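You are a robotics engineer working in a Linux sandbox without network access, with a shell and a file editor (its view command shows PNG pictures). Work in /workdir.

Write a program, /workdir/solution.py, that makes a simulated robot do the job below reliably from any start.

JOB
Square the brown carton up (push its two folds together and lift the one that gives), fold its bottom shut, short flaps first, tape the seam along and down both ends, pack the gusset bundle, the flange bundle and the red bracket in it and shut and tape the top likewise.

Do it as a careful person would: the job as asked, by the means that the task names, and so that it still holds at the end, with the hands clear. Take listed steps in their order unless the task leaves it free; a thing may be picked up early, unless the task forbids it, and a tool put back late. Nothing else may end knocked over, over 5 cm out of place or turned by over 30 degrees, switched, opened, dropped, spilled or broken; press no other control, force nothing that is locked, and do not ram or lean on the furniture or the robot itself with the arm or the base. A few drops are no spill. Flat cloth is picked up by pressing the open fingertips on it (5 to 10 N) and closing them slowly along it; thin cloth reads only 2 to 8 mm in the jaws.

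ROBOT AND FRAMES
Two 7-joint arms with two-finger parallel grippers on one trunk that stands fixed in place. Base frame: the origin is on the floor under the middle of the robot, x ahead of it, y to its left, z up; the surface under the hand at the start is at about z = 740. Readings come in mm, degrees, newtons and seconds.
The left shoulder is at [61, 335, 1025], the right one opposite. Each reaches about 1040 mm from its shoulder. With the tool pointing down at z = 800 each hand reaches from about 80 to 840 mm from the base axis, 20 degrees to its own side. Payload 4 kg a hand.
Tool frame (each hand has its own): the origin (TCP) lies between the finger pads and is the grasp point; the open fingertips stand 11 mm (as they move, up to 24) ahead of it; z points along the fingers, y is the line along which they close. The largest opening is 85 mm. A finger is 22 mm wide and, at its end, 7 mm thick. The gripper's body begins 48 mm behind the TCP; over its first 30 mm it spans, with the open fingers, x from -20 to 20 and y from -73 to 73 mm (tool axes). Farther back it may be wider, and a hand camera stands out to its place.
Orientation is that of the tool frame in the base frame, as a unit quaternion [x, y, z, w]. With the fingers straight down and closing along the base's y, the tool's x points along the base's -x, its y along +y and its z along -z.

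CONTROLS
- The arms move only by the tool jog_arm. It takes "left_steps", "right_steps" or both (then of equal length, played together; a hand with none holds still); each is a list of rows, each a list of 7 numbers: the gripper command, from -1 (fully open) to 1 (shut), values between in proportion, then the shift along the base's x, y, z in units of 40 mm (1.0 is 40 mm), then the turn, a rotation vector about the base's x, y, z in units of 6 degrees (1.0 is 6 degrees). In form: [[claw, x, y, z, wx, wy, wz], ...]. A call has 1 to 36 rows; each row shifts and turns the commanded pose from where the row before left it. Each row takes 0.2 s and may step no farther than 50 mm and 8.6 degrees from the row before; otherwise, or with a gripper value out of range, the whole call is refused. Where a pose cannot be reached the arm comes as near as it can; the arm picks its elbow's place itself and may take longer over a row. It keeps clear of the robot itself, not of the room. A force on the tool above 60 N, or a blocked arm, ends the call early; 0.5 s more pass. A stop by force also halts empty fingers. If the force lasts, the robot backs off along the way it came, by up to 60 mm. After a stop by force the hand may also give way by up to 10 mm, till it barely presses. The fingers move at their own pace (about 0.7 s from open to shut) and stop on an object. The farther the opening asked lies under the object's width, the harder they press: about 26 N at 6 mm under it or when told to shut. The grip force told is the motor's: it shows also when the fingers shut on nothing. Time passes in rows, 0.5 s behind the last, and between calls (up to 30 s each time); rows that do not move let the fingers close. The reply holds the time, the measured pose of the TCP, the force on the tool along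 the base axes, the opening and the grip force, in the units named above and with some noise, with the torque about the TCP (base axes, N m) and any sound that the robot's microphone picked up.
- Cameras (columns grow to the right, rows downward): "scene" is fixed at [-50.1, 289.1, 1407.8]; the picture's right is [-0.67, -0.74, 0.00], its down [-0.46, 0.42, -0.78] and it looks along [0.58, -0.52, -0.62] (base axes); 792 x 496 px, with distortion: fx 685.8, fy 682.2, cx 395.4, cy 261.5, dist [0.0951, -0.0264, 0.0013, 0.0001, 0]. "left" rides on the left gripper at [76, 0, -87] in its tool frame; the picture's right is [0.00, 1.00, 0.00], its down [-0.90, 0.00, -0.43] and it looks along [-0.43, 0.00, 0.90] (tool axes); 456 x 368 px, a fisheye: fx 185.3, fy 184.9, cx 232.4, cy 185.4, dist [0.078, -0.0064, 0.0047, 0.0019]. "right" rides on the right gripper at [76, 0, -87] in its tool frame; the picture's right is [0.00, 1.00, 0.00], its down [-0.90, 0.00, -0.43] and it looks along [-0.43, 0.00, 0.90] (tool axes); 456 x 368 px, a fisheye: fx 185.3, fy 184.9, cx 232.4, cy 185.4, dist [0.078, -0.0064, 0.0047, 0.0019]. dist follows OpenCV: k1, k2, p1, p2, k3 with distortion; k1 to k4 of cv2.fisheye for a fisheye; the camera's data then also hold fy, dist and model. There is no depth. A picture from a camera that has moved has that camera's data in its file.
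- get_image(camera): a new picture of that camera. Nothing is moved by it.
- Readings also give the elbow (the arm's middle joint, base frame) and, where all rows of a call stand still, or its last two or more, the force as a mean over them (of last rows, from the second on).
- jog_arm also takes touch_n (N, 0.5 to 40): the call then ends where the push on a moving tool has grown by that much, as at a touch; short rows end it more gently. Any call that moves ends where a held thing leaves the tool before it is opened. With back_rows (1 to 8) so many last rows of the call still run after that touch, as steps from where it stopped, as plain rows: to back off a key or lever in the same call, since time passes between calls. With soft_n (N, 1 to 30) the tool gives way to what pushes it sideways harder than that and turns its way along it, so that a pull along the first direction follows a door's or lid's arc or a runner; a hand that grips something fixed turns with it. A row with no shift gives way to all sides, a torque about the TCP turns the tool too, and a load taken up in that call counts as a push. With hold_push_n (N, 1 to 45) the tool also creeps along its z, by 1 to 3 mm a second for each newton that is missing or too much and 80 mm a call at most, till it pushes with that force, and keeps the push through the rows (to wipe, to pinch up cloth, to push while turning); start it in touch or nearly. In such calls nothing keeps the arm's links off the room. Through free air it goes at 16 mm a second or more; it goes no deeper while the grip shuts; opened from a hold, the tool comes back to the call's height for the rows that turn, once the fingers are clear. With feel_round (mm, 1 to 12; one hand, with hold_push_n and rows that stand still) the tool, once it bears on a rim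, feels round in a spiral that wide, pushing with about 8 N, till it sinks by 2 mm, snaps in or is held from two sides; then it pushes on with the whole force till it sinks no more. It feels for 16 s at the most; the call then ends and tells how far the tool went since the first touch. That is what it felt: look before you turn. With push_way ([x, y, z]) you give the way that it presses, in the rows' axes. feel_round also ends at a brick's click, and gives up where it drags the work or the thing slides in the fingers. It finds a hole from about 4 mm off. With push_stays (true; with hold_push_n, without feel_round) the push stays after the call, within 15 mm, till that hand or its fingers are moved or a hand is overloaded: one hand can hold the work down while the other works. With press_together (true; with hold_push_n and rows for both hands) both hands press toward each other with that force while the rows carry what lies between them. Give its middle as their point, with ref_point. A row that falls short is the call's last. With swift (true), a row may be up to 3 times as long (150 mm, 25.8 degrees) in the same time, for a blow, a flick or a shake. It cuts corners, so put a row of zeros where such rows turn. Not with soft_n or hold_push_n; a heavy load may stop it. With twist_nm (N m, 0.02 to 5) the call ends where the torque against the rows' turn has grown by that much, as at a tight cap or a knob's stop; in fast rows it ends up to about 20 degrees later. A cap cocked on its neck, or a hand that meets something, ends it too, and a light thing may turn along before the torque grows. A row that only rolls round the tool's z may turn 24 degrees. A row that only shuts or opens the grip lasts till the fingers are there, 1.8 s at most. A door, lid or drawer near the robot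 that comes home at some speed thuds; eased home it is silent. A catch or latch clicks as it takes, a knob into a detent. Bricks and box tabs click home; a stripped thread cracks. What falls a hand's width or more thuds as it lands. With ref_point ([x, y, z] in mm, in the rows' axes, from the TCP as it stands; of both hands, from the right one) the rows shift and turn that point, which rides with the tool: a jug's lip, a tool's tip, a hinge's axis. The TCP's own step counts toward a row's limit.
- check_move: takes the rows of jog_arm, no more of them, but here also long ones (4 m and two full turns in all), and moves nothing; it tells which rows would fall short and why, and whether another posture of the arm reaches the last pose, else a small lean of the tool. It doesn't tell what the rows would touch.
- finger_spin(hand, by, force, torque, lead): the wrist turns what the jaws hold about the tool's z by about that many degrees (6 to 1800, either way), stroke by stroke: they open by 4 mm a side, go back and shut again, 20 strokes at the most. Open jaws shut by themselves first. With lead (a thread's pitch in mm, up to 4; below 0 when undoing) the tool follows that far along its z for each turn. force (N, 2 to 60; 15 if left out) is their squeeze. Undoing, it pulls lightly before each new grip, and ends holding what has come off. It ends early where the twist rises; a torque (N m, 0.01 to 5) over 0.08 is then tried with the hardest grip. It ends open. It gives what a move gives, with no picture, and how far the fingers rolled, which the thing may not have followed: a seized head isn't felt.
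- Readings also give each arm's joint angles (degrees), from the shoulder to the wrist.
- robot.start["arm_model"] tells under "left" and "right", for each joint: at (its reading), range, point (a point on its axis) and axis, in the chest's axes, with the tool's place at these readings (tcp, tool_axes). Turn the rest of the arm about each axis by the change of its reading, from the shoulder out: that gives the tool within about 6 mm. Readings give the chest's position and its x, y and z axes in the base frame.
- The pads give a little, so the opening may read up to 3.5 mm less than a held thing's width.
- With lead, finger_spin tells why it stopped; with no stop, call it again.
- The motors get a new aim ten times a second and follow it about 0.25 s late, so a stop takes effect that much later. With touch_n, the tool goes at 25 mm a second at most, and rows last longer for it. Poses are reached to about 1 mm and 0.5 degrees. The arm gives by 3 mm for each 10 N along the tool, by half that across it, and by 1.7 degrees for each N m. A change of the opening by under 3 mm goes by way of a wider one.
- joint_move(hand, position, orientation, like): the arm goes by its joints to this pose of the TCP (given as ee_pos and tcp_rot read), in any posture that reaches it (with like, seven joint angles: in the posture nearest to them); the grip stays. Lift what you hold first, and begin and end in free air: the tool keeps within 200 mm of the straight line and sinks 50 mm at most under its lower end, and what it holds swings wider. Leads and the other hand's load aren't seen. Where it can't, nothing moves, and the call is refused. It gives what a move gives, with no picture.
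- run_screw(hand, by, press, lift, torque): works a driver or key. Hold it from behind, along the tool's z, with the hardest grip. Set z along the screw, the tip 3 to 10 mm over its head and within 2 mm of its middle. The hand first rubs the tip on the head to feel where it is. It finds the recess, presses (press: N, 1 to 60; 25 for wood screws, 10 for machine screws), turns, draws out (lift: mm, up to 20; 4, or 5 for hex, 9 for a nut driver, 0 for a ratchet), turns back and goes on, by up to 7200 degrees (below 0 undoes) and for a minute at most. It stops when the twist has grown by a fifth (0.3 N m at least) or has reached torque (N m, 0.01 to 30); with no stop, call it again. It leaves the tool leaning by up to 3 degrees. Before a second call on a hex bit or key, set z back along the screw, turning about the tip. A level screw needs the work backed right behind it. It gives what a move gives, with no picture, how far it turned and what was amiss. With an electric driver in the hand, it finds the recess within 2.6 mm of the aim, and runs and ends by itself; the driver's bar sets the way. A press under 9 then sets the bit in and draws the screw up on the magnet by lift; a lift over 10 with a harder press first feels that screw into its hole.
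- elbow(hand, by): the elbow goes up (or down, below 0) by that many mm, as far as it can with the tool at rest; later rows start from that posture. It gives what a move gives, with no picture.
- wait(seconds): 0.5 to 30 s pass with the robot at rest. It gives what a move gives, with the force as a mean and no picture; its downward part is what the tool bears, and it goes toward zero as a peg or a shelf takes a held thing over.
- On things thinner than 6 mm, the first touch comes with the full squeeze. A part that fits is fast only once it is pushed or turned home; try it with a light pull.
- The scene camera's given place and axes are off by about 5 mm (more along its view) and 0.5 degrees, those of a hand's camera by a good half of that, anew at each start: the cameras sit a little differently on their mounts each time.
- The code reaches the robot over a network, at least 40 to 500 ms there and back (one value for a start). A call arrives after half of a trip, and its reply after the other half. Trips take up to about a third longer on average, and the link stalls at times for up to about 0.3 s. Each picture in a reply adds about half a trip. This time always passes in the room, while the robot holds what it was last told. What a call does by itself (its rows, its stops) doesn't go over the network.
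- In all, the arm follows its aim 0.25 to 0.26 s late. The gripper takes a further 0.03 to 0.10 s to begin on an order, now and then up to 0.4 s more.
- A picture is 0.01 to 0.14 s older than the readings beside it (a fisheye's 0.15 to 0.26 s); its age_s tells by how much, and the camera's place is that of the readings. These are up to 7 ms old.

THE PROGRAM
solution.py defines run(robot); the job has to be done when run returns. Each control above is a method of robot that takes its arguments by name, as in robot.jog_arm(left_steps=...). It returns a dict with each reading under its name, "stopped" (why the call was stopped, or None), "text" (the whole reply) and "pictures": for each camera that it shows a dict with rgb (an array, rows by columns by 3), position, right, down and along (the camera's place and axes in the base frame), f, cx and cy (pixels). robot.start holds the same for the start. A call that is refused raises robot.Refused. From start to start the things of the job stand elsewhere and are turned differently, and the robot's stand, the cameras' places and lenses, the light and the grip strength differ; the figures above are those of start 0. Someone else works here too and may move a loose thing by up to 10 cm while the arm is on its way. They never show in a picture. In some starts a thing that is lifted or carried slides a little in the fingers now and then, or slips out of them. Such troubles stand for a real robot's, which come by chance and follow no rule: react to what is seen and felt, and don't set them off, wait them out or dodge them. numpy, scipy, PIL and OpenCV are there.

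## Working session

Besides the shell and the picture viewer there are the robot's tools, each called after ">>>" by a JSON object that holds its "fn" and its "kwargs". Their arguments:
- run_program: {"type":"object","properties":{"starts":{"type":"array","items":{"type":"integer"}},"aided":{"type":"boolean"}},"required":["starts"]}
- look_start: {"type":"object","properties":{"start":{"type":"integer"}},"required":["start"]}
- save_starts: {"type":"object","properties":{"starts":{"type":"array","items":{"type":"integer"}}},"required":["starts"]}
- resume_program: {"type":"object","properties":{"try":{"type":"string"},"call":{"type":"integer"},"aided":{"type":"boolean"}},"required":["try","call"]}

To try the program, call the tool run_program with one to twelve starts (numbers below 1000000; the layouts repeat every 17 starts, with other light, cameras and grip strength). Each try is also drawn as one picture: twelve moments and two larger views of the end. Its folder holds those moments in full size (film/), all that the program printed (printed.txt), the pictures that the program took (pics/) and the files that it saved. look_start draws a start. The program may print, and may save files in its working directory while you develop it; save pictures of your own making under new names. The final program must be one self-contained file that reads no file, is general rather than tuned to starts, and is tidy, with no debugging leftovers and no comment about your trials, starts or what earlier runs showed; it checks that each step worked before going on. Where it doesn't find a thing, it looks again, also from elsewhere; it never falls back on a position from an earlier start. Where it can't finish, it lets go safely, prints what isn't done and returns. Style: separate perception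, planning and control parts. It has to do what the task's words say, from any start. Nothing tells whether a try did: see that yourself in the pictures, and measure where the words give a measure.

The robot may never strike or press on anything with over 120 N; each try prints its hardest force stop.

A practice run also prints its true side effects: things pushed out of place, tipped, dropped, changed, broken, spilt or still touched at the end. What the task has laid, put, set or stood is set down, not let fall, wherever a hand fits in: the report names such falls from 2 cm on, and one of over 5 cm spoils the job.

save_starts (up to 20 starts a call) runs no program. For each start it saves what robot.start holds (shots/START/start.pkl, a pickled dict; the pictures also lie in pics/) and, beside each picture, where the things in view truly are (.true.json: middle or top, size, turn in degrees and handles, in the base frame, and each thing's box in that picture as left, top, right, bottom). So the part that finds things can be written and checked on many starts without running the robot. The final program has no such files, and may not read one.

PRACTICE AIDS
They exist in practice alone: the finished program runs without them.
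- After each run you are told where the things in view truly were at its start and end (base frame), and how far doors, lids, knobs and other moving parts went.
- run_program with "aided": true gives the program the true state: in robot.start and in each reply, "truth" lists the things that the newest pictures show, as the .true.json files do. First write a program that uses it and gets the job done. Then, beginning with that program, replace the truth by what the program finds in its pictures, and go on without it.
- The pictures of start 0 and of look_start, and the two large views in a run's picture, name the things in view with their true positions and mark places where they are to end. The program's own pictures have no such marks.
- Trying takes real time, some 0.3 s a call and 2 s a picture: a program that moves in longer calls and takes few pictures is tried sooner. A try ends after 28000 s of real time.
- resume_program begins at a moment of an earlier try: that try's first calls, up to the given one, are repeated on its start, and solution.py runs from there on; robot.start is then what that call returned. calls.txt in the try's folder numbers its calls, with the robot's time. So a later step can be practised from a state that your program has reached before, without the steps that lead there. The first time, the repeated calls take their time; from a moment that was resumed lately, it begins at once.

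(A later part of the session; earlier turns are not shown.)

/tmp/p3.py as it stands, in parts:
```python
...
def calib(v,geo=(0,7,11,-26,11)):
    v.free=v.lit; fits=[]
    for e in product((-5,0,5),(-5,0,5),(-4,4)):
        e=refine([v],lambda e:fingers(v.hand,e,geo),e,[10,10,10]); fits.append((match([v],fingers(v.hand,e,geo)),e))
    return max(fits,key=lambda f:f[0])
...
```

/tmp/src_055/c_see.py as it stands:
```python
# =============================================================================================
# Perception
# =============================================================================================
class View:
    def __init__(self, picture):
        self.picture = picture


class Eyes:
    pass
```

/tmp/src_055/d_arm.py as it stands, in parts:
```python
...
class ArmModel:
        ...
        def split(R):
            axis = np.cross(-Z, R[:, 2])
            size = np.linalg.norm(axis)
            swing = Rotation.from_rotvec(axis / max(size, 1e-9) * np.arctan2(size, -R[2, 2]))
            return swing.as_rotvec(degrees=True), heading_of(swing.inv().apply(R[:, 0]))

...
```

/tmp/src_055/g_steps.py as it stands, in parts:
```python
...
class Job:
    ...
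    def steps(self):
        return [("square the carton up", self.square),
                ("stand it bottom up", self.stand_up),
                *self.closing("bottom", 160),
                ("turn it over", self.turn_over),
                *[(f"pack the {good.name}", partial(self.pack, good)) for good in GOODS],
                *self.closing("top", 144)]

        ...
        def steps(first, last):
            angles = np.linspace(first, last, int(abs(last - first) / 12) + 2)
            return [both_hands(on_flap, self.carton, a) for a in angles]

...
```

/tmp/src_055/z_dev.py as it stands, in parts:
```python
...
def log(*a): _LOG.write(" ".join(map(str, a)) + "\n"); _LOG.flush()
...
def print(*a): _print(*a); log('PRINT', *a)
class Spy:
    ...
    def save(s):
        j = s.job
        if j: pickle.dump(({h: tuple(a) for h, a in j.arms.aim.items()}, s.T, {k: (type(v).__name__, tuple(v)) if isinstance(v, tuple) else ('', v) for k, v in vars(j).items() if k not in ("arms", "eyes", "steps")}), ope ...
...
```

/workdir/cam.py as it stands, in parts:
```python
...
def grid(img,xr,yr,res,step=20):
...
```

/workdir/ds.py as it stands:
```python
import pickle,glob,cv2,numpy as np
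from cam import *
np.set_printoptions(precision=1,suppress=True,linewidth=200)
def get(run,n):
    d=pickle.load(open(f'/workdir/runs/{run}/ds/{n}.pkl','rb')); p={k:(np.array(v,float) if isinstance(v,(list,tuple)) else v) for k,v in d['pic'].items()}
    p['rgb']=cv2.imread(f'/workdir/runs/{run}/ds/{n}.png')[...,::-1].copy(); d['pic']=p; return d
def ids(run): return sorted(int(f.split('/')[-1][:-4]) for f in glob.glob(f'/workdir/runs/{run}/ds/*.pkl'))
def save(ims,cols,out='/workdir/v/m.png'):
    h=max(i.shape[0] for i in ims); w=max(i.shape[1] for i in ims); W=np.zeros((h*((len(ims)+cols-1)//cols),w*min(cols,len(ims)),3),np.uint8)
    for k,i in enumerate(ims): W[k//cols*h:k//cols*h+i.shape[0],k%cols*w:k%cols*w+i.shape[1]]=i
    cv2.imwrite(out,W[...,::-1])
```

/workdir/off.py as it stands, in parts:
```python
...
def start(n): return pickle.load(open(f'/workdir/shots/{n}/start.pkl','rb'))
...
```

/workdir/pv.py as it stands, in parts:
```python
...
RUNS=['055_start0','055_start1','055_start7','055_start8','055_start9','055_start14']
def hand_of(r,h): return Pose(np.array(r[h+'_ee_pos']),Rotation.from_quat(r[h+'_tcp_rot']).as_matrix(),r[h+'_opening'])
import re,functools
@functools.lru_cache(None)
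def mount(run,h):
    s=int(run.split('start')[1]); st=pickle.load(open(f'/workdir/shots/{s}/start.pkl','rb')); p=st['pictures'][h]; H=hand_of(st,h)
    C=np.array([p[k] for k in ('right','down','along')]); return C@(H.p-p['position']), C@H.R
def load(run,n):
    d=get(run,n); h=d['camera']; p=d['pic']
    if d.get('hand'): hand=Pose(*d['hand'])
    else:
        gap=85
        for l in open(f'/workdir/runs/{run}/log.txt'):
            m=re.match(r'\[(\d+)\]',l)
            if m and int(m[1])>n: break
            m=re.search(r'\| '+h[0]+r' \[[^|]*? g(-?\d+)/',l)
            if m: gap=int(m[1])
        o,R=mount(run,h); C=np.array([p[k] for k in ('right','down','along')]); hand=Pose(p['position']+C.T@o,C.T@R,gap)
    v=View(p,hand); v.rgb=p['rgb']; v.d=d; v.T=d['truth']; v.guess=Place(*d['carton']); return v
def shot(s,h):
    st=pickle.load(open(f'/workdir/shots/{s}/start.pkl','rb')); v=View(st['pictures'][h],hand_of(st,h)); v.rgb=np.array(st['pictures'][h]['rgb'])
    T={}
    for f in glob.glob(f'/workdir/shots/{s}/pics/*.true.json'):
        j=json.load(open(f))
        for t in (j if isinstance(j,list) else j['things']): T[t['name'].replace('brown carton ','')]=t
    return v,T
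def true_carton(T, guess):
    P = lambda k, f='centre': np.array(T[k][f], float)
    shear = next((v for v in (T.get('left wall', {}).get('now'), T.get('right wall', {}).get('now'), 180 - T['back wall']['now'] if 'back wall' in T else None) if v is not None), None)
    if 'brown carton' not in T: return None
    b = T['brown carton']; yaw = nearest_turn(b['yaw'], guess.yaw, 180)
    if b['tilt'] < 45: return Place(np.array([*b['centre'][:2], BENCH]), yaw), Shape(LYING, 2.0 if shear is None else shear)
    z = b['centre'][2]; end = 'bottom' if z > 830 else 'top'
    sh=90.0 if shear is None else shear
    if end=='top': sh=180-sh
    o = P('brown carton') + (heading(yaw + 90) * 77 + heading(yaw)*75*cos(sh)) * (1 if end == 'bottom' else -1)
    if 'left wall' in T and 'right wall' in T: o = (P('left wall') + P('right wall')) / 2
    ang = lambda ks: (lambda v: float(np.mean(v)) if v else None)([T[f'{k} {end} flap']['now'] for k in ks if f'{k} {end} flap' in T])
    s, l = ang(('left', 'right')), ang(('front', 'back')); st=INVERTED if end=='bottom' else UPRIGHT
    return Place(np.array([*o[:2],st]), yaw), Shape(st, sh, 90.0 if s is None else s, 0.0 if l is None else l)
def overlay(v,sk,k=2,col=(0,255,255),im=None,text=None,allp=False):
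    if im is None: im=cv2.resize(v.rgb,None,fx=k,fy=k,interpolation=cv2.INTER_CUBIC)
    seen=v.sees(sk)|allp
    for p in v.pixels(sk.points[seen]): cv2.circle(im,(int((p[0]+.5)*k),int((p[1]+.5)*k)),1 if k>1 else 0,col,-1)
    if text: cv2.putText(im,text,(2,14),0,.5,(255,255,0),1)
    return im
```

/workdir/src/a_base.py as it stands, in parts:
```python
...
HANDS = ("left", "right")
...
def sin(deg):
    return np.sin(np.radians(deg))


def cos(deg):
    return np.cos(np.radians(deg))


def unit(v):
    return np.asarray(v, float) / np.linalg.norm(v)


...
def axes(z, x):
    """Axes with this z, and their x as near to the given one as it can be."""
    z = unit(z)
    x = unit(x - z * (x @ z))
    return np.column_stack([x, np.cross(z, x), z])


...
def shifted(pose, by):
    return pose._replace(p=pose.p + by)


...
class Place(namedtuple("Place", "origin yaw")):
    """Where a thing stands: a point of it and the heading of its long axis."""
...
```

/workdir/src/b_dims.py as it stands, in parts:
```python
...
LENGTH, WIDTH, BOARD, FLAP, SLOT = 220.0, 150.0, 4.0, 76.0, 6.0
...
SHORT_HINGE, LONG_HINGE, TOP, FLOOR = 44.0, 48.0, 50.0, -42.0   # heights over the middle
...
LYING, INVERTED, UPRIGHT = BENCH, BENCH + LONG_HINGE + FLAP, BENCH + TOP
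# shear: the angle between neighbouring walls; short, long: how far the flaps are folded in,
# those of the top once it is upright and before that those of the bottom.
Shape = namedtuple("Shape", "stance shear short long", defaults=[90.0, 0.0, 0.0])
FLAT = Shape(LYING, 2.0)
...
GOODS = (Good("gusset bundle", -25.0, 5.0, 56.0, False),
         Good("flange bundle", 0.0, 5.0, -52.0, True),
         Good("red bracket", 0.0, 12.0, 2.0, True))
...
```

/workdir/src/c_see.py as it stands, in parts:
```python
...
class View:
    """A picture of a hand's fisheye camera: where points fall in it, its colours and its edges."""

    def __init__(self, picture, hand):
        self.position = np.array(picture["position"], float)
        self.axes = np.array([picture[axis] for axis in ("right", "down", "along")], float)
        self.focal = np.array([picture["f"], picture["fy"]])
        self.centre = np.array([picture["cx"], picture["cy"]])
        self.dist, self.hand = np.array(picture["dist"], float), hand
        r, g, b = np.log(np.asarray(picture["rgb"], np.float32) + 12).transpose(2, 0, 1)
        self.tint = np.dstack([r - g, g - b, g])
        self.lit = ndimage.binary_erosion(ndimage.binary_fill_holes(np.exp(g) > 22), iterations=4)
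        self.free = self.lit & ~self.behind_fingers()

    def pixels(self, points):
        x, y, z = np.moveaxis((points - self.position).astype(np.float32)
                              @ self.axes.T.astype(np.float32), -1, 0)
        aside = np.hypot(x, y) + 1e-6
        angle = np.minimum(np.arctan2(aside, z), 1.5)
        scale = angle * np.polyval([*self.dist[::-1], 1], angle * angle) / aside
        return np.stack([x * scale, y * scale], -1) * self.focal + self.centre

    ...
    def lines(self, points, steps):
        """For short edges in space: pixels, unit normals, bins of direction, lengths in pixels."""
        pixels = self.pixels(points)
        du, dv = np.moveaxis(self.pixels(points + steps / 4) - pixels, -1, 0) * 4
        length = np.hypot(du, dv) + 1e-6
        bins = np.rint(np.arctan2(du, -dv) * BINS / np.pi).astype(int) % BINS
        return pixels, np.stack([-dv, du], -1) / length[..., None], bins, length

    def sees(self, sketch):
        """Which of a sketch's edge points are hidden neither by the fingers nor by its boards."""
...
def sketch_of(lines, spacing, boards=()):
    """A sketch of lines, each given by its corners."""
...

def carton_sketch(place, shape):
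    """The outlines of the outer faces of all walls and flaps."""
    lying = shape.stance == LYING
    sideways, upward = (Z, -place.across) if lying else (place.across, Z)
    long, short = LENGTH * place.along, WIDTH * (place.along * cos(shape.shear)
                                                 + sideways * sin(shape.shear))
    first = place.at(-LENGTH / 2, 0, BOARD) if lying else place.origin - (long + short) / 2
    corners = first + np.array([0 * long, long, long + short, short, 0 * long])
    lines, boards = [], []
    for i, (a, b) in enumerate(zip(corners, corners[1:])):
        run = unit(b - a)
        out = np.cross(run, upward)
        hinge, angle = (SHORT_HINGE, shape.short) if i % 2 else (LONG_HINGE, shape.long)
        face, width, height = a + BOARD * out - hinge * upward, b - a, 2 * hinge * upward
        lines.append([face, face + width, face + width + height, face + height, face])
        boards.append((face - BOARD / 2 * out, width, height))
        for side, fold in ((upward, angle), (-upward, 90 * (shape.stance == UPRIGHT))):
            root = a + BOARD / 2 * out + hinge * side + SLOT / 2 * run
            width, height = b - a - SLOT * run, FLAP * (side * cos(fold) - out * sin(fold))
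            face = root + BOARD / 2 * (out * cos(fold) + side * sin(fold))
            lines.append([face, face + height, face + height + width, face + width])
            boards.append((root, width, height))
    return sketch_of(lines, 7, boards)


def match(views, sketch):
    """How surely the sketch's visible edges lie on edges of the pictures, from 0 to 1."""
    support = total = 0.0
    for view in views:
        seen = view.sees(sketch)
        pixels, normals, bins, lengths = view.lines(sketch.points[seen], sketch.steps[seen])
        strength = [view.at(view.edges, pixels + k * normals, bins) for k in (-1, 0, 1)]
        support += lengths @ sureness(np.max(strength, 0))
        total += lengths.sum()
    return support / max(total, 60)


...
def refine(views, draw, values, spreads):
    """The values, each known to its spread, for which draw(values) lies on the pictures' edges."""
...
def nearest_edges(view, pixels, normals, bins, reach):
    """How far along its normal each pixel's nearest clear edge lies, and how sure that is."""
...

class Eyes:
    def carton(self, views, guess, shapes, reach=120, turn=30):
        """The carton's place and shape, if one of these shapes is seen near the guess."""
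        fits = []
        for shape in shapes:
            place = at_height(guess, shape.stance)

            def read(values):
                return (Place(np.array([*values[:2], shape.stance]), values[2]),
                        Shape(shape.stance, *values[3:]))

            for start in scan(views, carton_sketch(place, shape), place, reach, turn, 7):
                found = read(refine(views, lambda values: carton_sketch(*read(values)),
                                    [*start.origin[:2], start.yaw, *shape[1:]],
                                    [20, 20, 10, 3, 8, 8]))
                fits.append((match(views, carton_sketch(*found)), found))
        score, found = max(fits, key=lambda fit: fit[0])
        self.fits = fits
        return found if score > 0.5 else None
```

View /workdir/v/m.png

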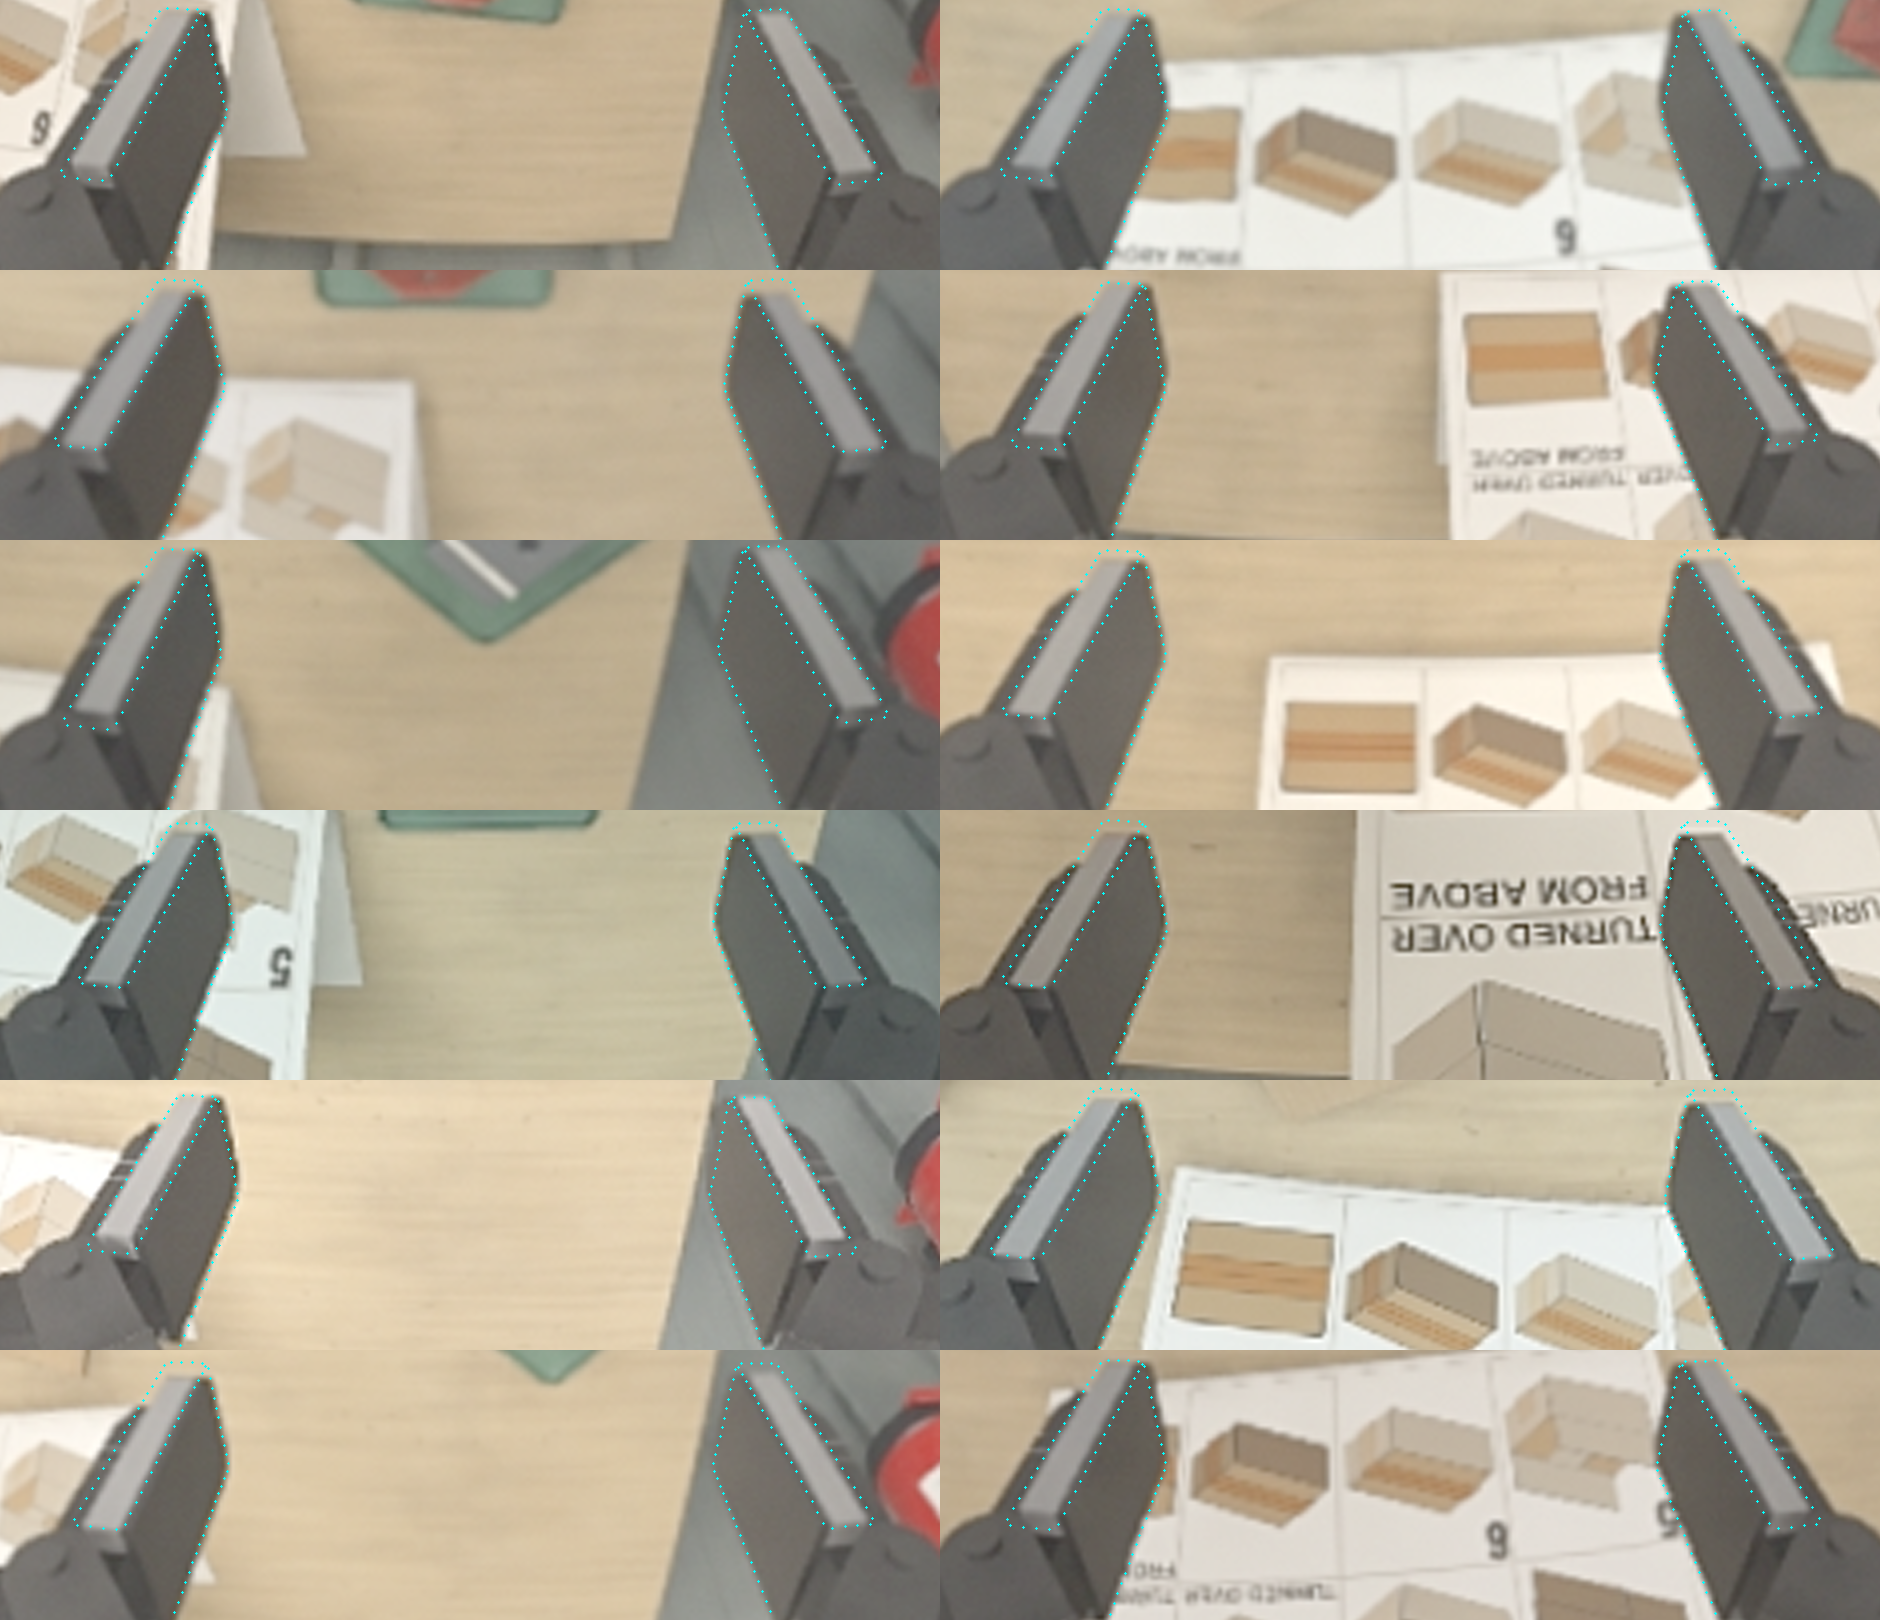

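```bash
cd /workdir; python3 - <<'E'
def sub(f, a, b):
    s=open(f).read(); assert a in s,(f,a); open(f,'w').write(s.replace(a,b,1))
f='/workdir/src/c_see.py'
a=open(f).read(); i=a.index('    lines, boards = [], []\n    for i, (a, b) in enumerate(zip(corners'); j=a.index('def match(')
a=a[:i]+'''    lines, boards = [], []
    for i, (a, b) in enumerate(zip(corners, corners[1:])):
        run = unit(b - a)
        out = np.cross(run, upward)
        hinge, angle = (SHORT_HINGE, shape.short) if i % 2 else (LONG_HINGE, shape.long)
        face, width, height = a + BOARD * out - hinge * upward, b - a, 2 * hinge * upward
        lines.append([face, face + width, face + width + height, face + height, face])
        boards.append((face - BOARD / 2 * out, width, height))
        for side, fold, shut in ((upward, angle, shape.shut),
                                 (-upward, 0, shape.stance == UPRIGHT)):
            fold = 90 if shut else fold
            root = a + BOARD / 2 * out + hinge * side + SLOT / 2 * run
            width, height = b - a - SLOT * run, FLAP * (side * cos(fold) - out * sin(fold))
            face = root + BOARD / 2 * (out * cos(fold) + side * sin(fold))
            boards.append((root, width, height))
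            if not shut:
                lines.append([face, face + height, face + height + width, face + width])
            elif i % 2 == 0:
                lines += [[face, face + height], [face + width, face + height + width]]
    return sketch_of(lines, 7, boards)


'''+a[j:]
open(f,'w').write(a)
sub(f,"Shape(shape.stance, *values[3:]))","Shape(shape.stance, *values[3:], shape.shut))")
sub(f,"*shape[1:]],","*shape[1:4]],")
sub('/workdir/src/b_dims.py','''# those of the top once it is upright and before that those of the bottom.
Shape = namedtuple("Shape", "stance shear short long", defaults=[90.0, 0.0, 0.0])''','''# those of the top once it is upright and before that those of the bottom; shut: they lie flat.
Shape = namedtuple("Shape", "stance shear short long shut", defaults=[90.0, 0.0, 0.0, False])''')
sub('/workdir/pv.py',"0.0 if l is None else l)","0.0 if l is None else l, bool(l and l>80))")
E
cat > /tmp/p4.py <<'E'
exec(open('/workdir/pv.py').read())
out={}
def correct(v,base,e):
    H=v.hand.R; v.position=base[0]+H@e[:3]; v.axes=base[1]@Rotation.from_rotvec(H@e[3:],degrees=True).as_matrix().T
for run in RUNS:
  for h in HANDS:
    V=[]
    for n in ids(run):
        d=get(run,n)
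        if d['camera']!=h or not ('carton' in d['tag']): continue
        v=load(run,n); r=true_carton(v.T,v.guess)
        if r and ('left wall' in v.T or 'back wall' in v.T): v.edges; del v.tint; V.append((v,(v.position.copy(),v.axes.copy()),carton_sketch(*r)))
    if len(V)<4: continue
    V=V[:20]; e=np.zeros(6)
    for reach in (8,7,6,5,4,3,3,2,2,2):
        rows,ms=[np.diag([1/3]*3+[1/.3]*3)],[-e/([3]*3+[.3]*3)]
        for v,base,sk in V:
            correct(v,base,e); seen=v.sees(sk); px,nn,bins,L=v.lines(sk.points[seen],sk.steps[seen]); miss,sure=nearest_edges(v,px,nn,bins,reach)
            w=np.sqrt(sure*L/30/(1+(2*miss/reach)**2)); sl=[]
            for k in np.eye(6): correct(v,base,e+.05*k); sl.append(20*((v.pixels(sk.points[seen])-px)*nn).sum(1))
            rows.append(np.transpose(sl)*w[:,None]); ms.append(miss*w)
        e=e+np.linalg.lstsq(np.vstack(rows),np.hstack(ms),rcond=None)[0]
    out[run,h]=e; print(run,h,len(V),e[:3],np.round(e[3:],2).tolist(),flush=True)
pickle.dump(out,open('/tmp/calib.pkl','wb'))
E
time python3 /tmp/p4.py
```

```text
055_start0 left 19 [0.7 1.3 1.4] [-0.02, -0.61, -0.03]
055_start0 right 20 [ 1.4  2.9 -0.4] [-0.37, -0.22, 0.12]
055_start1 left 16 [-1.6  0.8  1.3] [-0.51, -0.45, -0.35]
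055_start1 right 20 [-0.4 -3.8 -2.6] [-0.01, -0.4, 0.07]
055_start7 left 6 [-0.4 -2.8 -1.7] [-0.31, -0.14, -0.3]
055_start7 right 10 [ 1.1 -0.1 -3.9] [-0.01, -0.31, -0.01]
055_start8 left 14 [ 0.4  2.2 -7.2] [0.25, -0.09, 0.2]
055_start8 right 18 [ 3.7 -2.5 -5.9] [-0.2, -0.08, -0.21]
055_start14 left 15 [ 4.7 -0.4 -1.7] [-0.05, -0.43, 0.03]
055_start14 right 20 [-5.4 -0.4  3.2] [-0.38, -0.09, -0.29]
real	0m30.052s
user	0m33.788s
sys	0m0.596s
```

```bash
cd /workdir; cat > /tmp/p5.py <<'E'
exec(open('/workdir/pv.py').read())
def fingers(hand,e,geo):
    lines=[]; y0,y1,y2,tip,root,wn,wf=geo
    for side in (-1,1):
        a,b,c=[side*(hand.gap/2+y) for y in (y0,y1,y2)]
        lines+= [np.array([[-wf,a,root],[-wf,a,tip],[wn,a,tip]],float),np.array([[wn,b,tip],[wn,c,tip],[wn,c,root],[wn,b,root],[wn,b,tip]],float)]
    P=[];S=[]
    for l in lines:
        l=hand.p+(l-e)@hand.R.T
        for (a,b),n in zip(zip(l,l[1:]),(18,11) if len(l)==3 else (3,18,3,18)): P.append(a+np.outer(np.arange(n)+.5,b-a)/n); S.append(np.tile((b-a)/n,(n,1)))
    return Sketch(np.vstack(P),np.vstack(S))
V=[]
for s in range(17):
    for h in HANDS: v=shot(s,h)[0]; v.edges; v.free=v.lit; del v.tint; V.append(v)
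def calib(v,geo):
    fits=[]
    for e in product((-5,0,5),(-5,0,5),(-4,4)):
        e=refine([v],lambda e:fingers(v.hand,e,geo),e,[10,10,10]); fits.append((match([v],fingers(v.hand,e,geo)),e))
    return max(fits,key=lambda f:f[0])
geo=np.array([0,1.3,6.5,11,-26,11,11.])
for it in range(4):
    R=[calib(v,geo) for v in V]; A=np.array([r[1] for r in R]); m=A.mean(0)*[1,0,1]; print(np.round(geo,2).tolist(),A.mean(0),A.std(0),np.mean([r[0] for r in R]))
    G=[refine([v],lambda g:fingers(v.hand,e-m*.7,g),geo,[2]*7) for v,e in zip(V,A)]; geo=np.median(G,0)
for s in (0,1,7,8,14): print(s,A[2*s],A[2*s+1])
ims=[]
for v,e in list(zip(V,A))[:8]:
    sk=fingers(v.hand,e,geo); v.rgb=(255*(v.rgb/255.)**.55).astype(np.uint8); k=4; im=overlay(v,sk,k,allp=True); c=v.pixels(sk.points).mean(0)*k
    ims.append(im[int(c[1])-110:int(c[1])+160,int(c[0])-470:int(c[0])+470])
save(ims,2)
E
time python3 /tmp/p5.py
```

```text
[0.0, 1.3, 6.5, 11.0, -26.0, 11.0, 11.0] [-1.3  0.3  1.8] [2.5 2.2 2.8] 0.9386326389766779
[0.07, 2.12, 7.58, 10.49, -25.76, 10.47, 9.79] [-0.5  0.3  0.4] [2.6 2.3 3.2] 0.9587419959579105
[0.02, 2.42, 7.94, 10.23, -25.35, 10.41, 9.29] [-0.2  0.3  0.2] [2.7 2.3 3.1] 0.9646239938739243
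[-0.01, 2.47, 8.05, 10.14, -25.22, 10.38, 9.13] [-0.1  0.3  0.1] [2.7 2.3 3.2] 0.9651215907196024
0 [-0.   1.4  1.2] [1.  3.1 1. ]
1 [-2.5  2.1  2.3] [-1.4 -3.7 -1.9]
7 [ 0.8 -0.7 -1.8] [ 0.2  0.7 -1.7]
8 [ 1.8  0.6 -4.8] [ 5.9 -3.2 -4.3]
14 [ 4.8 -2.  -0.8] [-4.8 -0.2  4.2]
real	0m32.476s
user	0m32.367s
sys	0m0.304s
```

View /workdir/v/m.png

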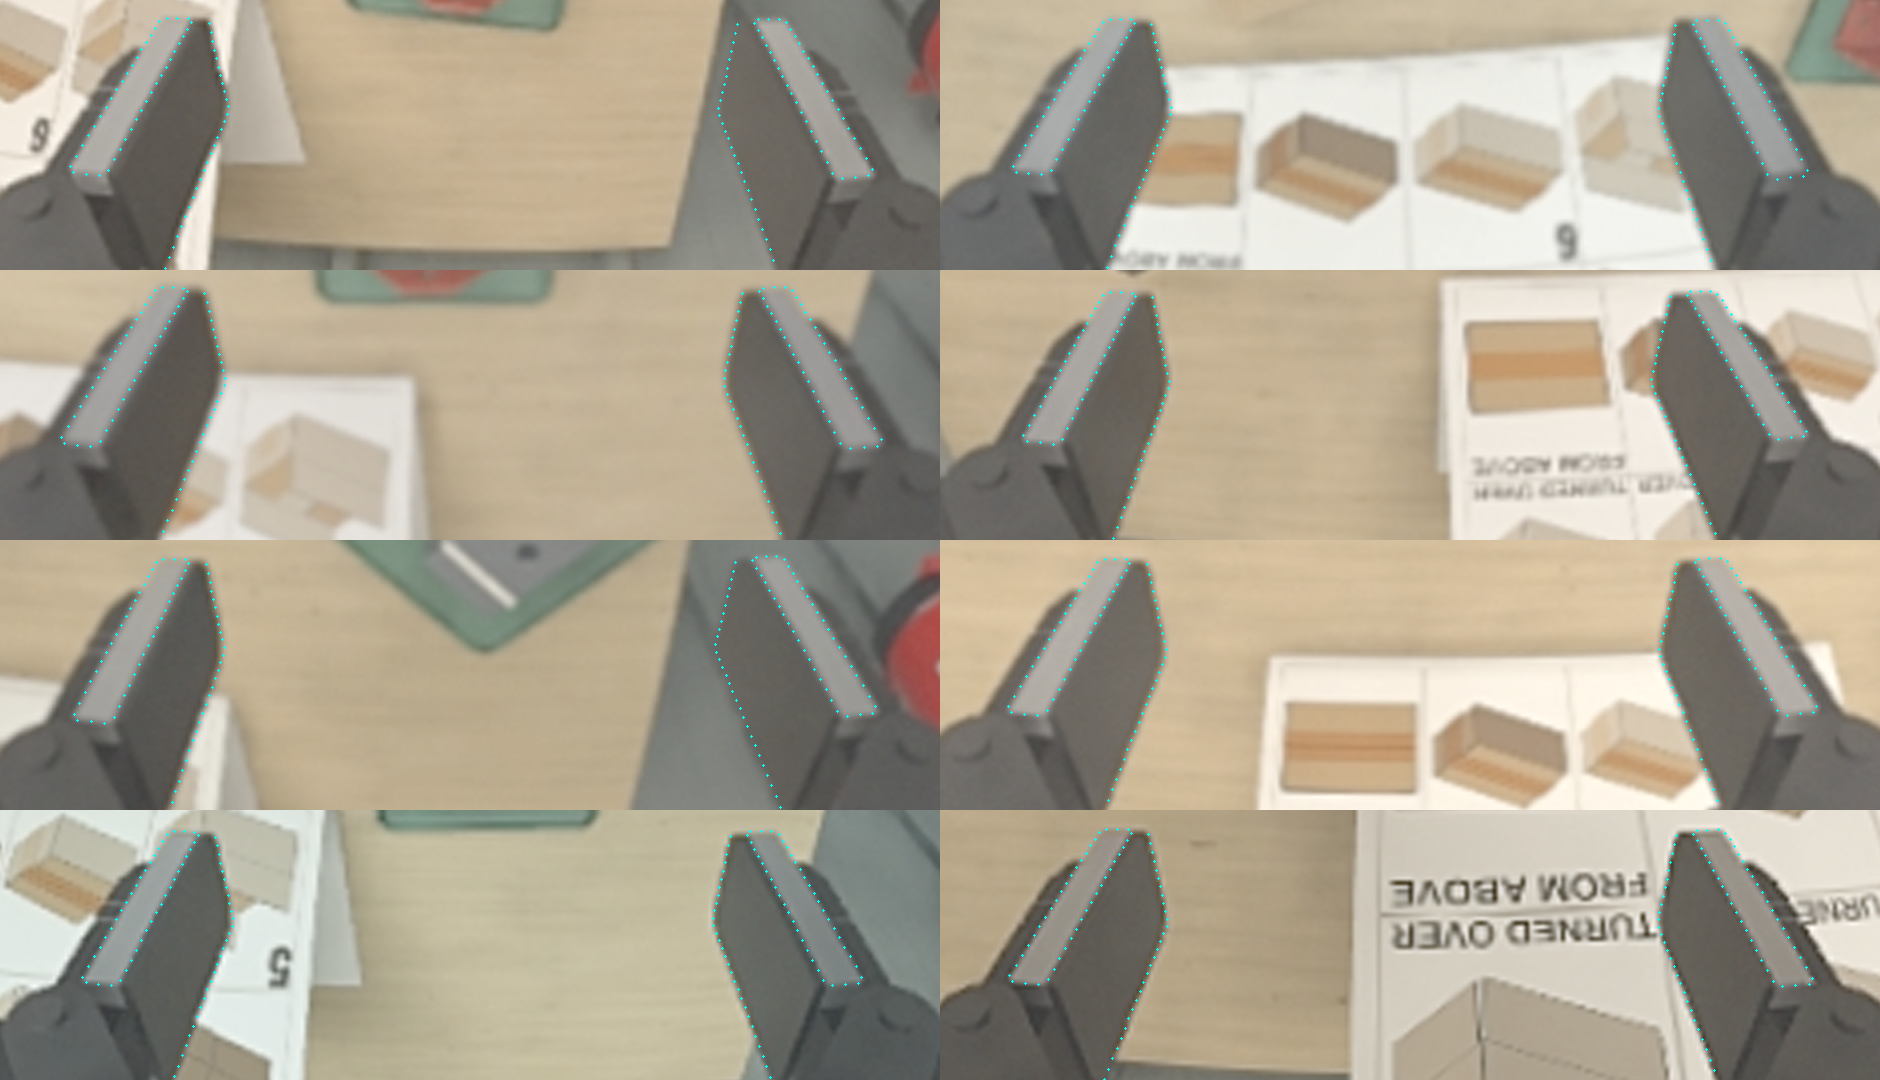

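```bash
cd /workdir; python3 - <<'E'
def sub(f, a, b):
    s=open(f).read(); assert a in s,(f,a); open(f,'w').write(s.replace(a,b,1))
f='/workdir/src/c_see.py'
sub(f,'''    def __init__(self, picture, hand):
        self.position = np.array(picture["position"], float)''','''    def __init__(self, picture, hand, mount_error=np.zeros(3)):
        self.position = picture["position"] + hand.R @ mount_error''')
sub(f,'''def carton_sketch(place, shape):''','''def fingers_sketch(hand):
    """The inner faces of the wide open finger pads, and the light strips along their sides."""
    face = [(-9.1, 42.6, -25.2), (-9.1, 42.6, 10.1), (10.4, 42.6, 10.1)]
    strip = [(10.4, y, z) for y, z in ((45, 10.1), (50.6, 10.1), (50.6, -25.2), (45, -25.2))]
    return sketch_of([hand.p + (np.array(line) * [1, side, 1]) @ hand.R.T
                      for line in (face, strip + strip[:1]) for side in (-1, 1)], 2)


def carton_sketch(place, shape):''')
sub(f,'''class Eyes:''','''def mount_error(picture, hand):
    """How far a hand's camera sits from its given place, told by where it sees the fingers."""
    view = View(picture, hand)
    view.free = view.lit

    def draw(error):
        return fingers_sketch(shifted(hand, -hand.R @ error))

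    errors = [refine([view], draw, guess, [10] * 3) for guess in product((-5, 0, 5), repeat=3)]
    error = max(errors, key=lambda error: match([view], draw(error)))
    return error if match([view], draw(error)) > 0.8 else np.zeros(3)


class Eyes:''')
f='/workdir/pv.py'
sub(f,'''def load(run,n):''','''@functools.lru_cache(None)
def merr(s,h):
    try: C=pickle.load(open('/tmp/merr.pkl','rb'))
    except Exception: C={}
    if (s,h) not in C:
        st=pickle.load(open(f'/workdir/shots/{s}/start.pkl','rb')); C[s,h]=mount_error(st['pictures'][h],hand_of(st,h)); pickle.dump(C,open('/tmp/merr.pkl','wb'))
    return C[s,h]
def ortho(v,place,xr,yr,z,res):
    xs=np.arange(xr[0],xr[1],res); ys=np.arange(yr[0],yr[1],res)
    P=place.origin+Z*z+xs[None,:,None]*place.along-ys[:,None,None]*place.across
    uv=v.pixels(P).astype(np.float32); return cv2.remap(v.rgb,uv[...,0],uv[...,1],cv2.INTER_CUBIC)
def load(run,n):''')
sub(f,"v=View(p,hand);","v=View(p,hand,d['error'] if 'error' in d else merr(int(run.split('start')[1]),h));")
sub(f,"v=View(st['pictures'][h],hand_of(st,h));","v=View(st['pictures'][h],hand_of(st,h),merr(s,h));")
E
cat > /tmp/p6.py <<'E'
exec(open('/workdir/pv.py').read())
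from cam import grid
ims=[]
for run in ('055_start14','055_start0','055_start8'):
  N=[n for n in ids(run) if get(run,n)['tag']=='take_good<pack']
  for n,g in zip(N,GOODS):
    v=load(run,n); t=v.T[g.name]; print(t)
    im=ortho(v,Place(np.array([*t['centre'][:2],0]),t['yaw']),(-55,55),(-36,36),t['foot_top_z'][1] if g.name!='red bracket' else 750,.2)
    ims.append(grid(im,(-55,55),(-36,36),.2,10))
save(ims,3)
E
time python3 /tmp/p6.py
```

```text
{'name': 'gusset bundle', 'centre': [370.0, 203.0, 754.0], 'size': [80.0, 50.0, 18.0], 'yaw': -87.0, 'tilt': 0, 'foot_top_z': [745.0, 763.0]}
{'name': 'flange bundle', 'centre': [465.0, 207.0, 757.0], 'size': [86.0, 48.0, 24.0], 'yaw': -87.0, 'tilt': 0, 'foot_top_z': [745.0, 769.0]}
{'name': 'red bracket', 'centre': [560.0, 212.0, 763.0], 'size': [80.0, 48.0, 36.0], 'yaw': -87.0, 'tilt': 0, 'foot_top_z': [745.0, 781.0]}
{'name': 'gusset bundle', 'centre': [494.0, 88.0, 754.0], 'size': [80.0, 50.0, 18.0], 'yaw': -97.0, 'tilt': 0, 'foot_top_z': [745.0, 763.0]}
{'name': 'flange bundle', 'centre': [588.0, 76.0, 757.0], 'size': [86.0, 48.0, 24.0], 'yaw': -97.0, 'tilt': 0, 'foot_top_z': [745.0, 769.0]}
{'name': 'red bracket', 'centre': [682.0, 63.0, 763.0], 'size': [80.0, 48.0, 36.0], 'yaw': -97.0, 'tilt': 0, 'foot_top_z': [745.0, 781.0]}
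{'name': 'gusset bundle', 'centre': [507.0, 219.0, 754.0], 'size': [80.0, 50.0, 18.0], 'yaw': -172.0, 'tilt': 0, 'foot_top_z': [745.0, 763.0]}
{'name': 'flange bundle', 'centre': [521.0, 125.0, 757.0], 'size': [86.0, 48.0, 24.0], 'yaw': -172.0, 'tilt': 0, 'foot_top_z': [745.0, 769.0]}
{'name': 'red bracket', 'centre': [534.0, 31.0, 763.0], 'size': [80.0, 48.0, 36.0], 'yaw': -172.0, 'tilt': 0, 'foot_top_z': [745.0, 781.0]}
real	0m3.671s
user	0m3.664s
sys	0m0.174s
```

View /workdir/v/m.png

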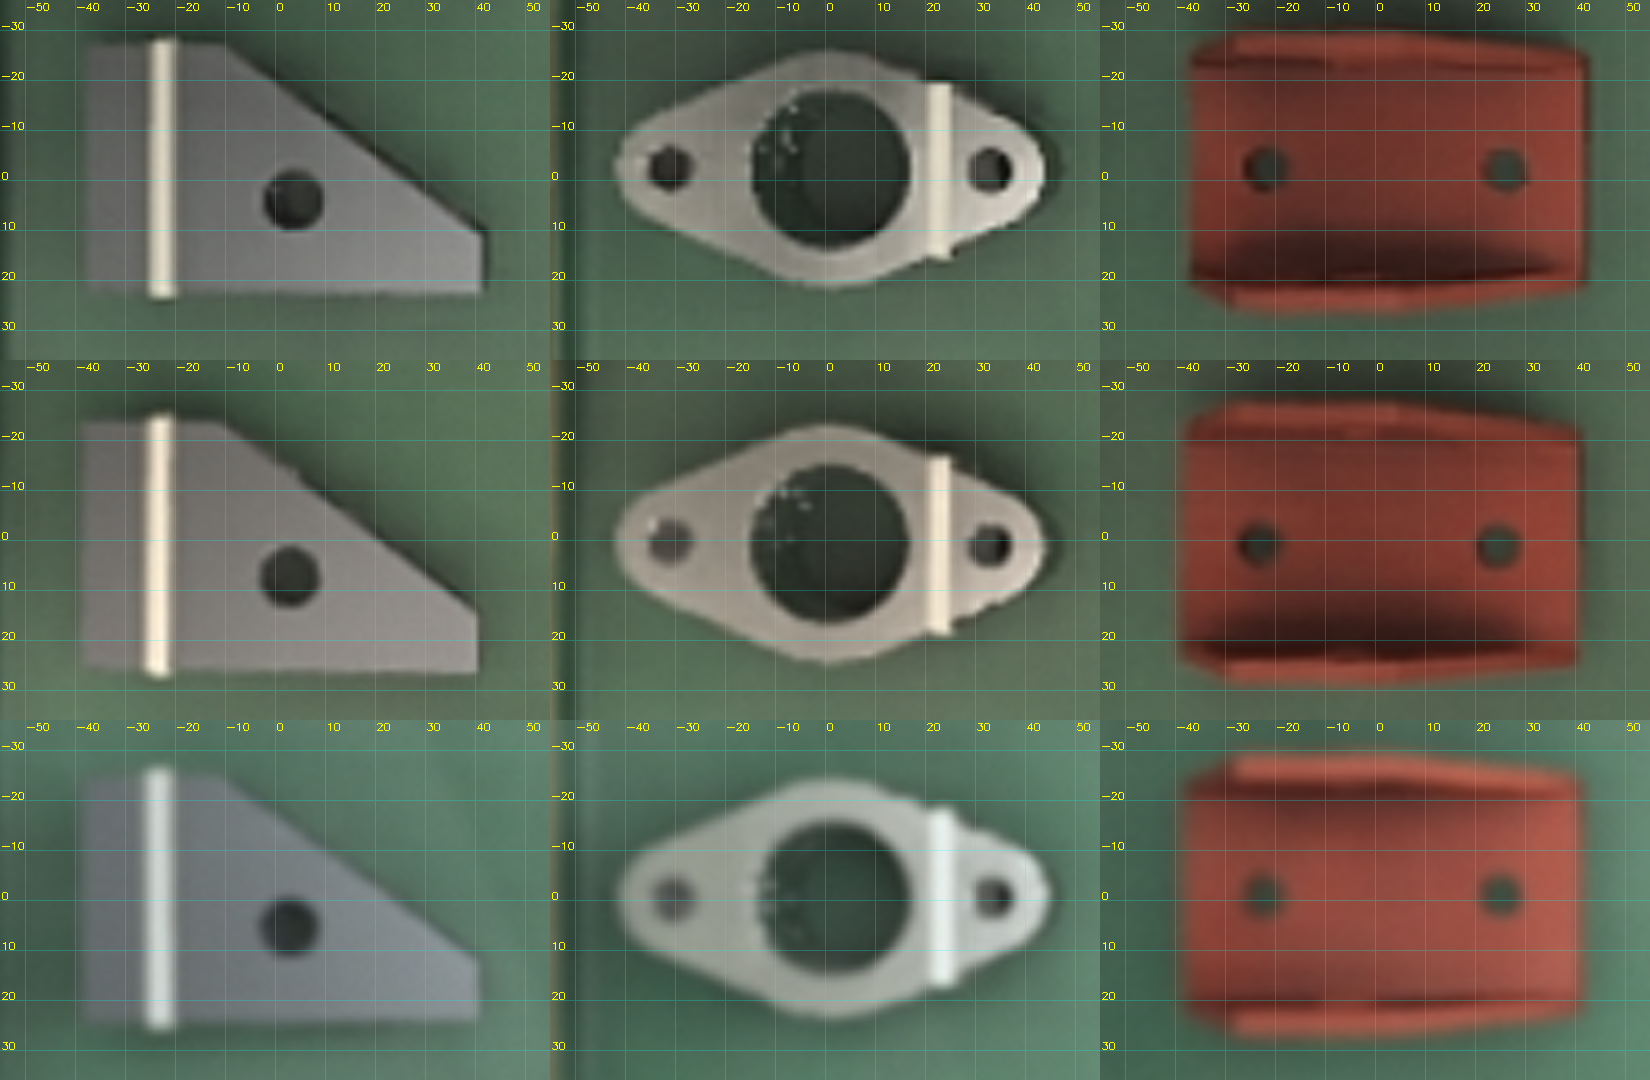

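>>> {"fn": "save_starts", "kwargs": {"starts": [17,18,19,20,21,22,23,24,25,26,27,28,29,30,31,32,33,34,35,36]}}

```text
shots/17: start.pkl, pics/000_scene.true.json, pics/000_right.true.json, pics/000_left.true.json
shots/18: start.pkl, pics/000_scene.true.json, pics/000_right.true.json, pics/000_left.true.json
shots/19: start.pkl, pics/000_scene.true.json, pics/000_right.true.json, pics/000_left.true.json
shots/20: start.pkl, pics/000_scene.true.json, pics/000_right.true.json, pics/000_left.true.json
shots/21: start.pkl, pics/000_scene.true.json, pics/000_right.true.json, pics/000_left.true.json
shots/22: start.pkl, pics/000_scene.true.json, pics/000_right.true.json, pics/000_left.true.json
shots/23: start.pkl, pics/000_scene.true.json, pics/000_right.true.json, pics/000_left.true.json
shots/24: start.pkl, pics/000_scene.true.json, pics/000_right.true.json, pics/000_left.true.json
shots/25: start.pkl, pics/000_scene.true.json, pics/000_right.true.json, pics/000_left.true.json
shots/26: start.pkl, pics/000_scene.true.json, pics/000_right.true.json, pics/000_left.true.json
shots/27: start.pkl, pics/000_scene.true.json, pics/000_right.true.json, pics/000_left.true.json
shots/28: start.pkl, pics/000_scene.true.json, pics/000_right.true.json, pics/000_left.true.json
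shots/29: start.pkl, pics/000_scene.true.json, pics/000_right.true.json, pics/000_left.true.json
shots/30: start.pkl, pics/000_scene.true.json, pics/000_right.true.json, pics/000_left.true.json
shots/31: start.pkl, pics/000_scene.true.json, pics/000_right.true.json, pics/000_left.true.json
shots/32: start.pkl, pics/000_scene.true.json, pics/000_right.true.json, pics/000_left.true.json
shots/33: start.pkl, pics/000_scene.true.json, pics/000_right.true.json, pics/000_left.true.json
shots/34: start.pkl, pics/000_scene.true.json, pics/000_right.true.json, pics/000_left.true.json
shots/35: start.pkl, pics/000_scene.true.json, pics/000_right.true.json, pics/000_left.true.json
shots/36: start.pkl, pics/000_scene.true.json, pics/000_right.true.json, pics/000_left.true.json
```

```bash
cd /workdir; cat > /tmp/p7.py <<'E'
exec(open('/workdir/pv.py').read())
import collections
R=collections.defaultdict(list)
def do(v,T,tag):
    t=cv2.GaussianBlur(v.tint,(0,0),.8); warm=v.free&(np.abs(t[...,0]+t[...,1]-.5)<.25)&(t[...,2]>np.log(100))&(t[...,0]>0.02)&(t[...,1]>.12); b=np.median(t[warm],0); R['bench'].append(b)
    def at(name,key,pts):
        if name not in T or T[name].get('tilt',0)>3 or T[name]['centre'][2]>775: return
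        g=T[name]; P=Place(np.array([*g['centre'][:2],745.]),g['yaw']); px=v.pixels(np.array([P.at(*p) for p in pts]))
        if not v.at(v.free,px).all() or np.linalg.norm(P.origin-v.position)>560 or ('gun' not in name and P.origin[1]<-50): return
        u=np.rint(px).astype(int); R[key].append(np.median(t[u[:,1],u[:,0]],0)-b)
    at('gusset bundle','gusset',[(-10,-10,18),(-10,10,18),(20,-15,18),(-33,0,18)])
    at('flange bundle','flange',[(-22,0,24),(0,20,24),(0,-20,24),(-18,12,24)])
    at('red bracket','bracket',[(0,0,4),(10,0,4),(-10,0,4),(35,0,4)])
    at('green goods tray','tray',[(55,y,0) for y in (-100,-47,47,100)]+[(-55,y,0) for y in (-100,-47,47,100)])
    at('red tape gun','hub',[(35,35,53),(35,-17,53),(60,9,53)]); at('red tape gun','roll',[(35,55,51),(81,9,51),(35,-37,51)]); at('red tape gun','handle',[(-130,-17,40),(-95,-17,40),(-60,-17,40)])
for s in range(37):
    for h in HANDS: do(*shot(s,h),s)
for run in RUNS:
    for n in ids(run):
        if 'take_' in get(run,n)['tag']: v=load(run,n); do(v,v.T,n)
for k,a in R.items():
    a=np.array(a); f=lambda x:np.round(np.percentile(x,[0,5,50,95,100]),2).tolist(); print(k,len(a),'a',f(a[:,0]),'b',f(a[:,1]),'green',f((a[:,1]-a[:,0])/2),'warm',f(a[:,0]+a[:,1]))
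W=np.full((700,900,3),255,np.uint8)
for k,c in dict(gusset=(0,0,255),flange=(0,160,200),bracket=(255,0,0),tray=(0,160,0),hub=(255,0,200),roll=(255,150,0),handle=(120,0,0)).items():
    for p in R[k]: cv2.circle(W,(int(400+p[0]*450),int(350-p[1]*450)),3,c,-1)
for x in np.arange(-.8,1.1,.2): cv2.line(W,(int(400+x*450),0),(int(400+x*450),700),(200,200,200) if abs(x)>.01 else (0,0,0)); cv2.line(W,(0,int(350-x*450)),(900,int(350-x*450)),(200,200,200) if abs(x)>.01 else (0,0,0))
save([W],1)
E
sleep 45; time python3 /tmp/p7.py
```

```text
bench 144 a [0.06, 0.08, 0.14, 0.19, 0.24] b [0.22, 0.23, 0.28, 0.31, 0.34] green [0.03, 0.05, 0.06, 0.08, 0.1] warm [0.28, 0.32, 0.42, 0.5, 0.54]
gusset 45 a [-0.16, -0.16, -0.15, -0.13, -0.1] b [-0.28, -0.28, -0.26, -0.24, -0.23] green [-0.07, -0.06, -0.06, -0.05, -0.05] warm [-0.44, -0.43, -0.41, -0.37, -0.33]
flange 69 a [-0.21, -0.18, -0.13, -0.11, -0.09] b [-0.29, -0.25, -0.2, -0.17, -0.15] green [-0.07, -0.06, -0.04, -0.01, 0.02] warm [-0.45, -0.39, -0.35, -0.29, -0.25]
bracket 77 a [0.43, 0.45, 0.49, 0.53, 0.55] b [-0.15, -0.13, -0.12, -0.08, -0.05] green [-0.32, -0.32, -0.3, -0.29, -0.28] warm [0.31, 0.32, 0.38, 0.45, 0.49]
tray 55 a [-0.41, -0.39, -0.35, -0.29, -0.28] b [-0.13, -0.12, -0.09, -0.07, -0.07] green [0.08, 0.09, 0.13, 0.16, 0.16] warm [-0.49, -0.48, -0.44, -0.4, -0.36]
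hub 45 a [0.51, 0.57, 0.73, 0.78, 0.79] b [-0.18, -0.18, -0.15, -0.11, -0.06] green [-0.47, -0.46, -0.44, -0.37, -0.35] warm [0.33, 0.38, 0.6, 0.64, 0.66]
roll 45 a [0.17, 0.19, 0.22, 0.22, 0.23] b [0.18, 0.25, 0.39, 0.44, 0.45] green [0.01, 0.03, 0.08, 0.11, 0.12] warm [0.35, 0.44, 0.61, 0.66, 0.66]
handle 30 a [0.32, 0.34, 0.64, 0.73, 0.76] b [-0.21, -0.21, -0.17, -0.12, -0.06] green [-0.45, -0.44, -0.4, -0.26, -0.24] warm [0.12, 0.13, 0.49, 0.59, 0.61]
real	0m34.932s
user	0m33.870s
sys	0m1.016s
```

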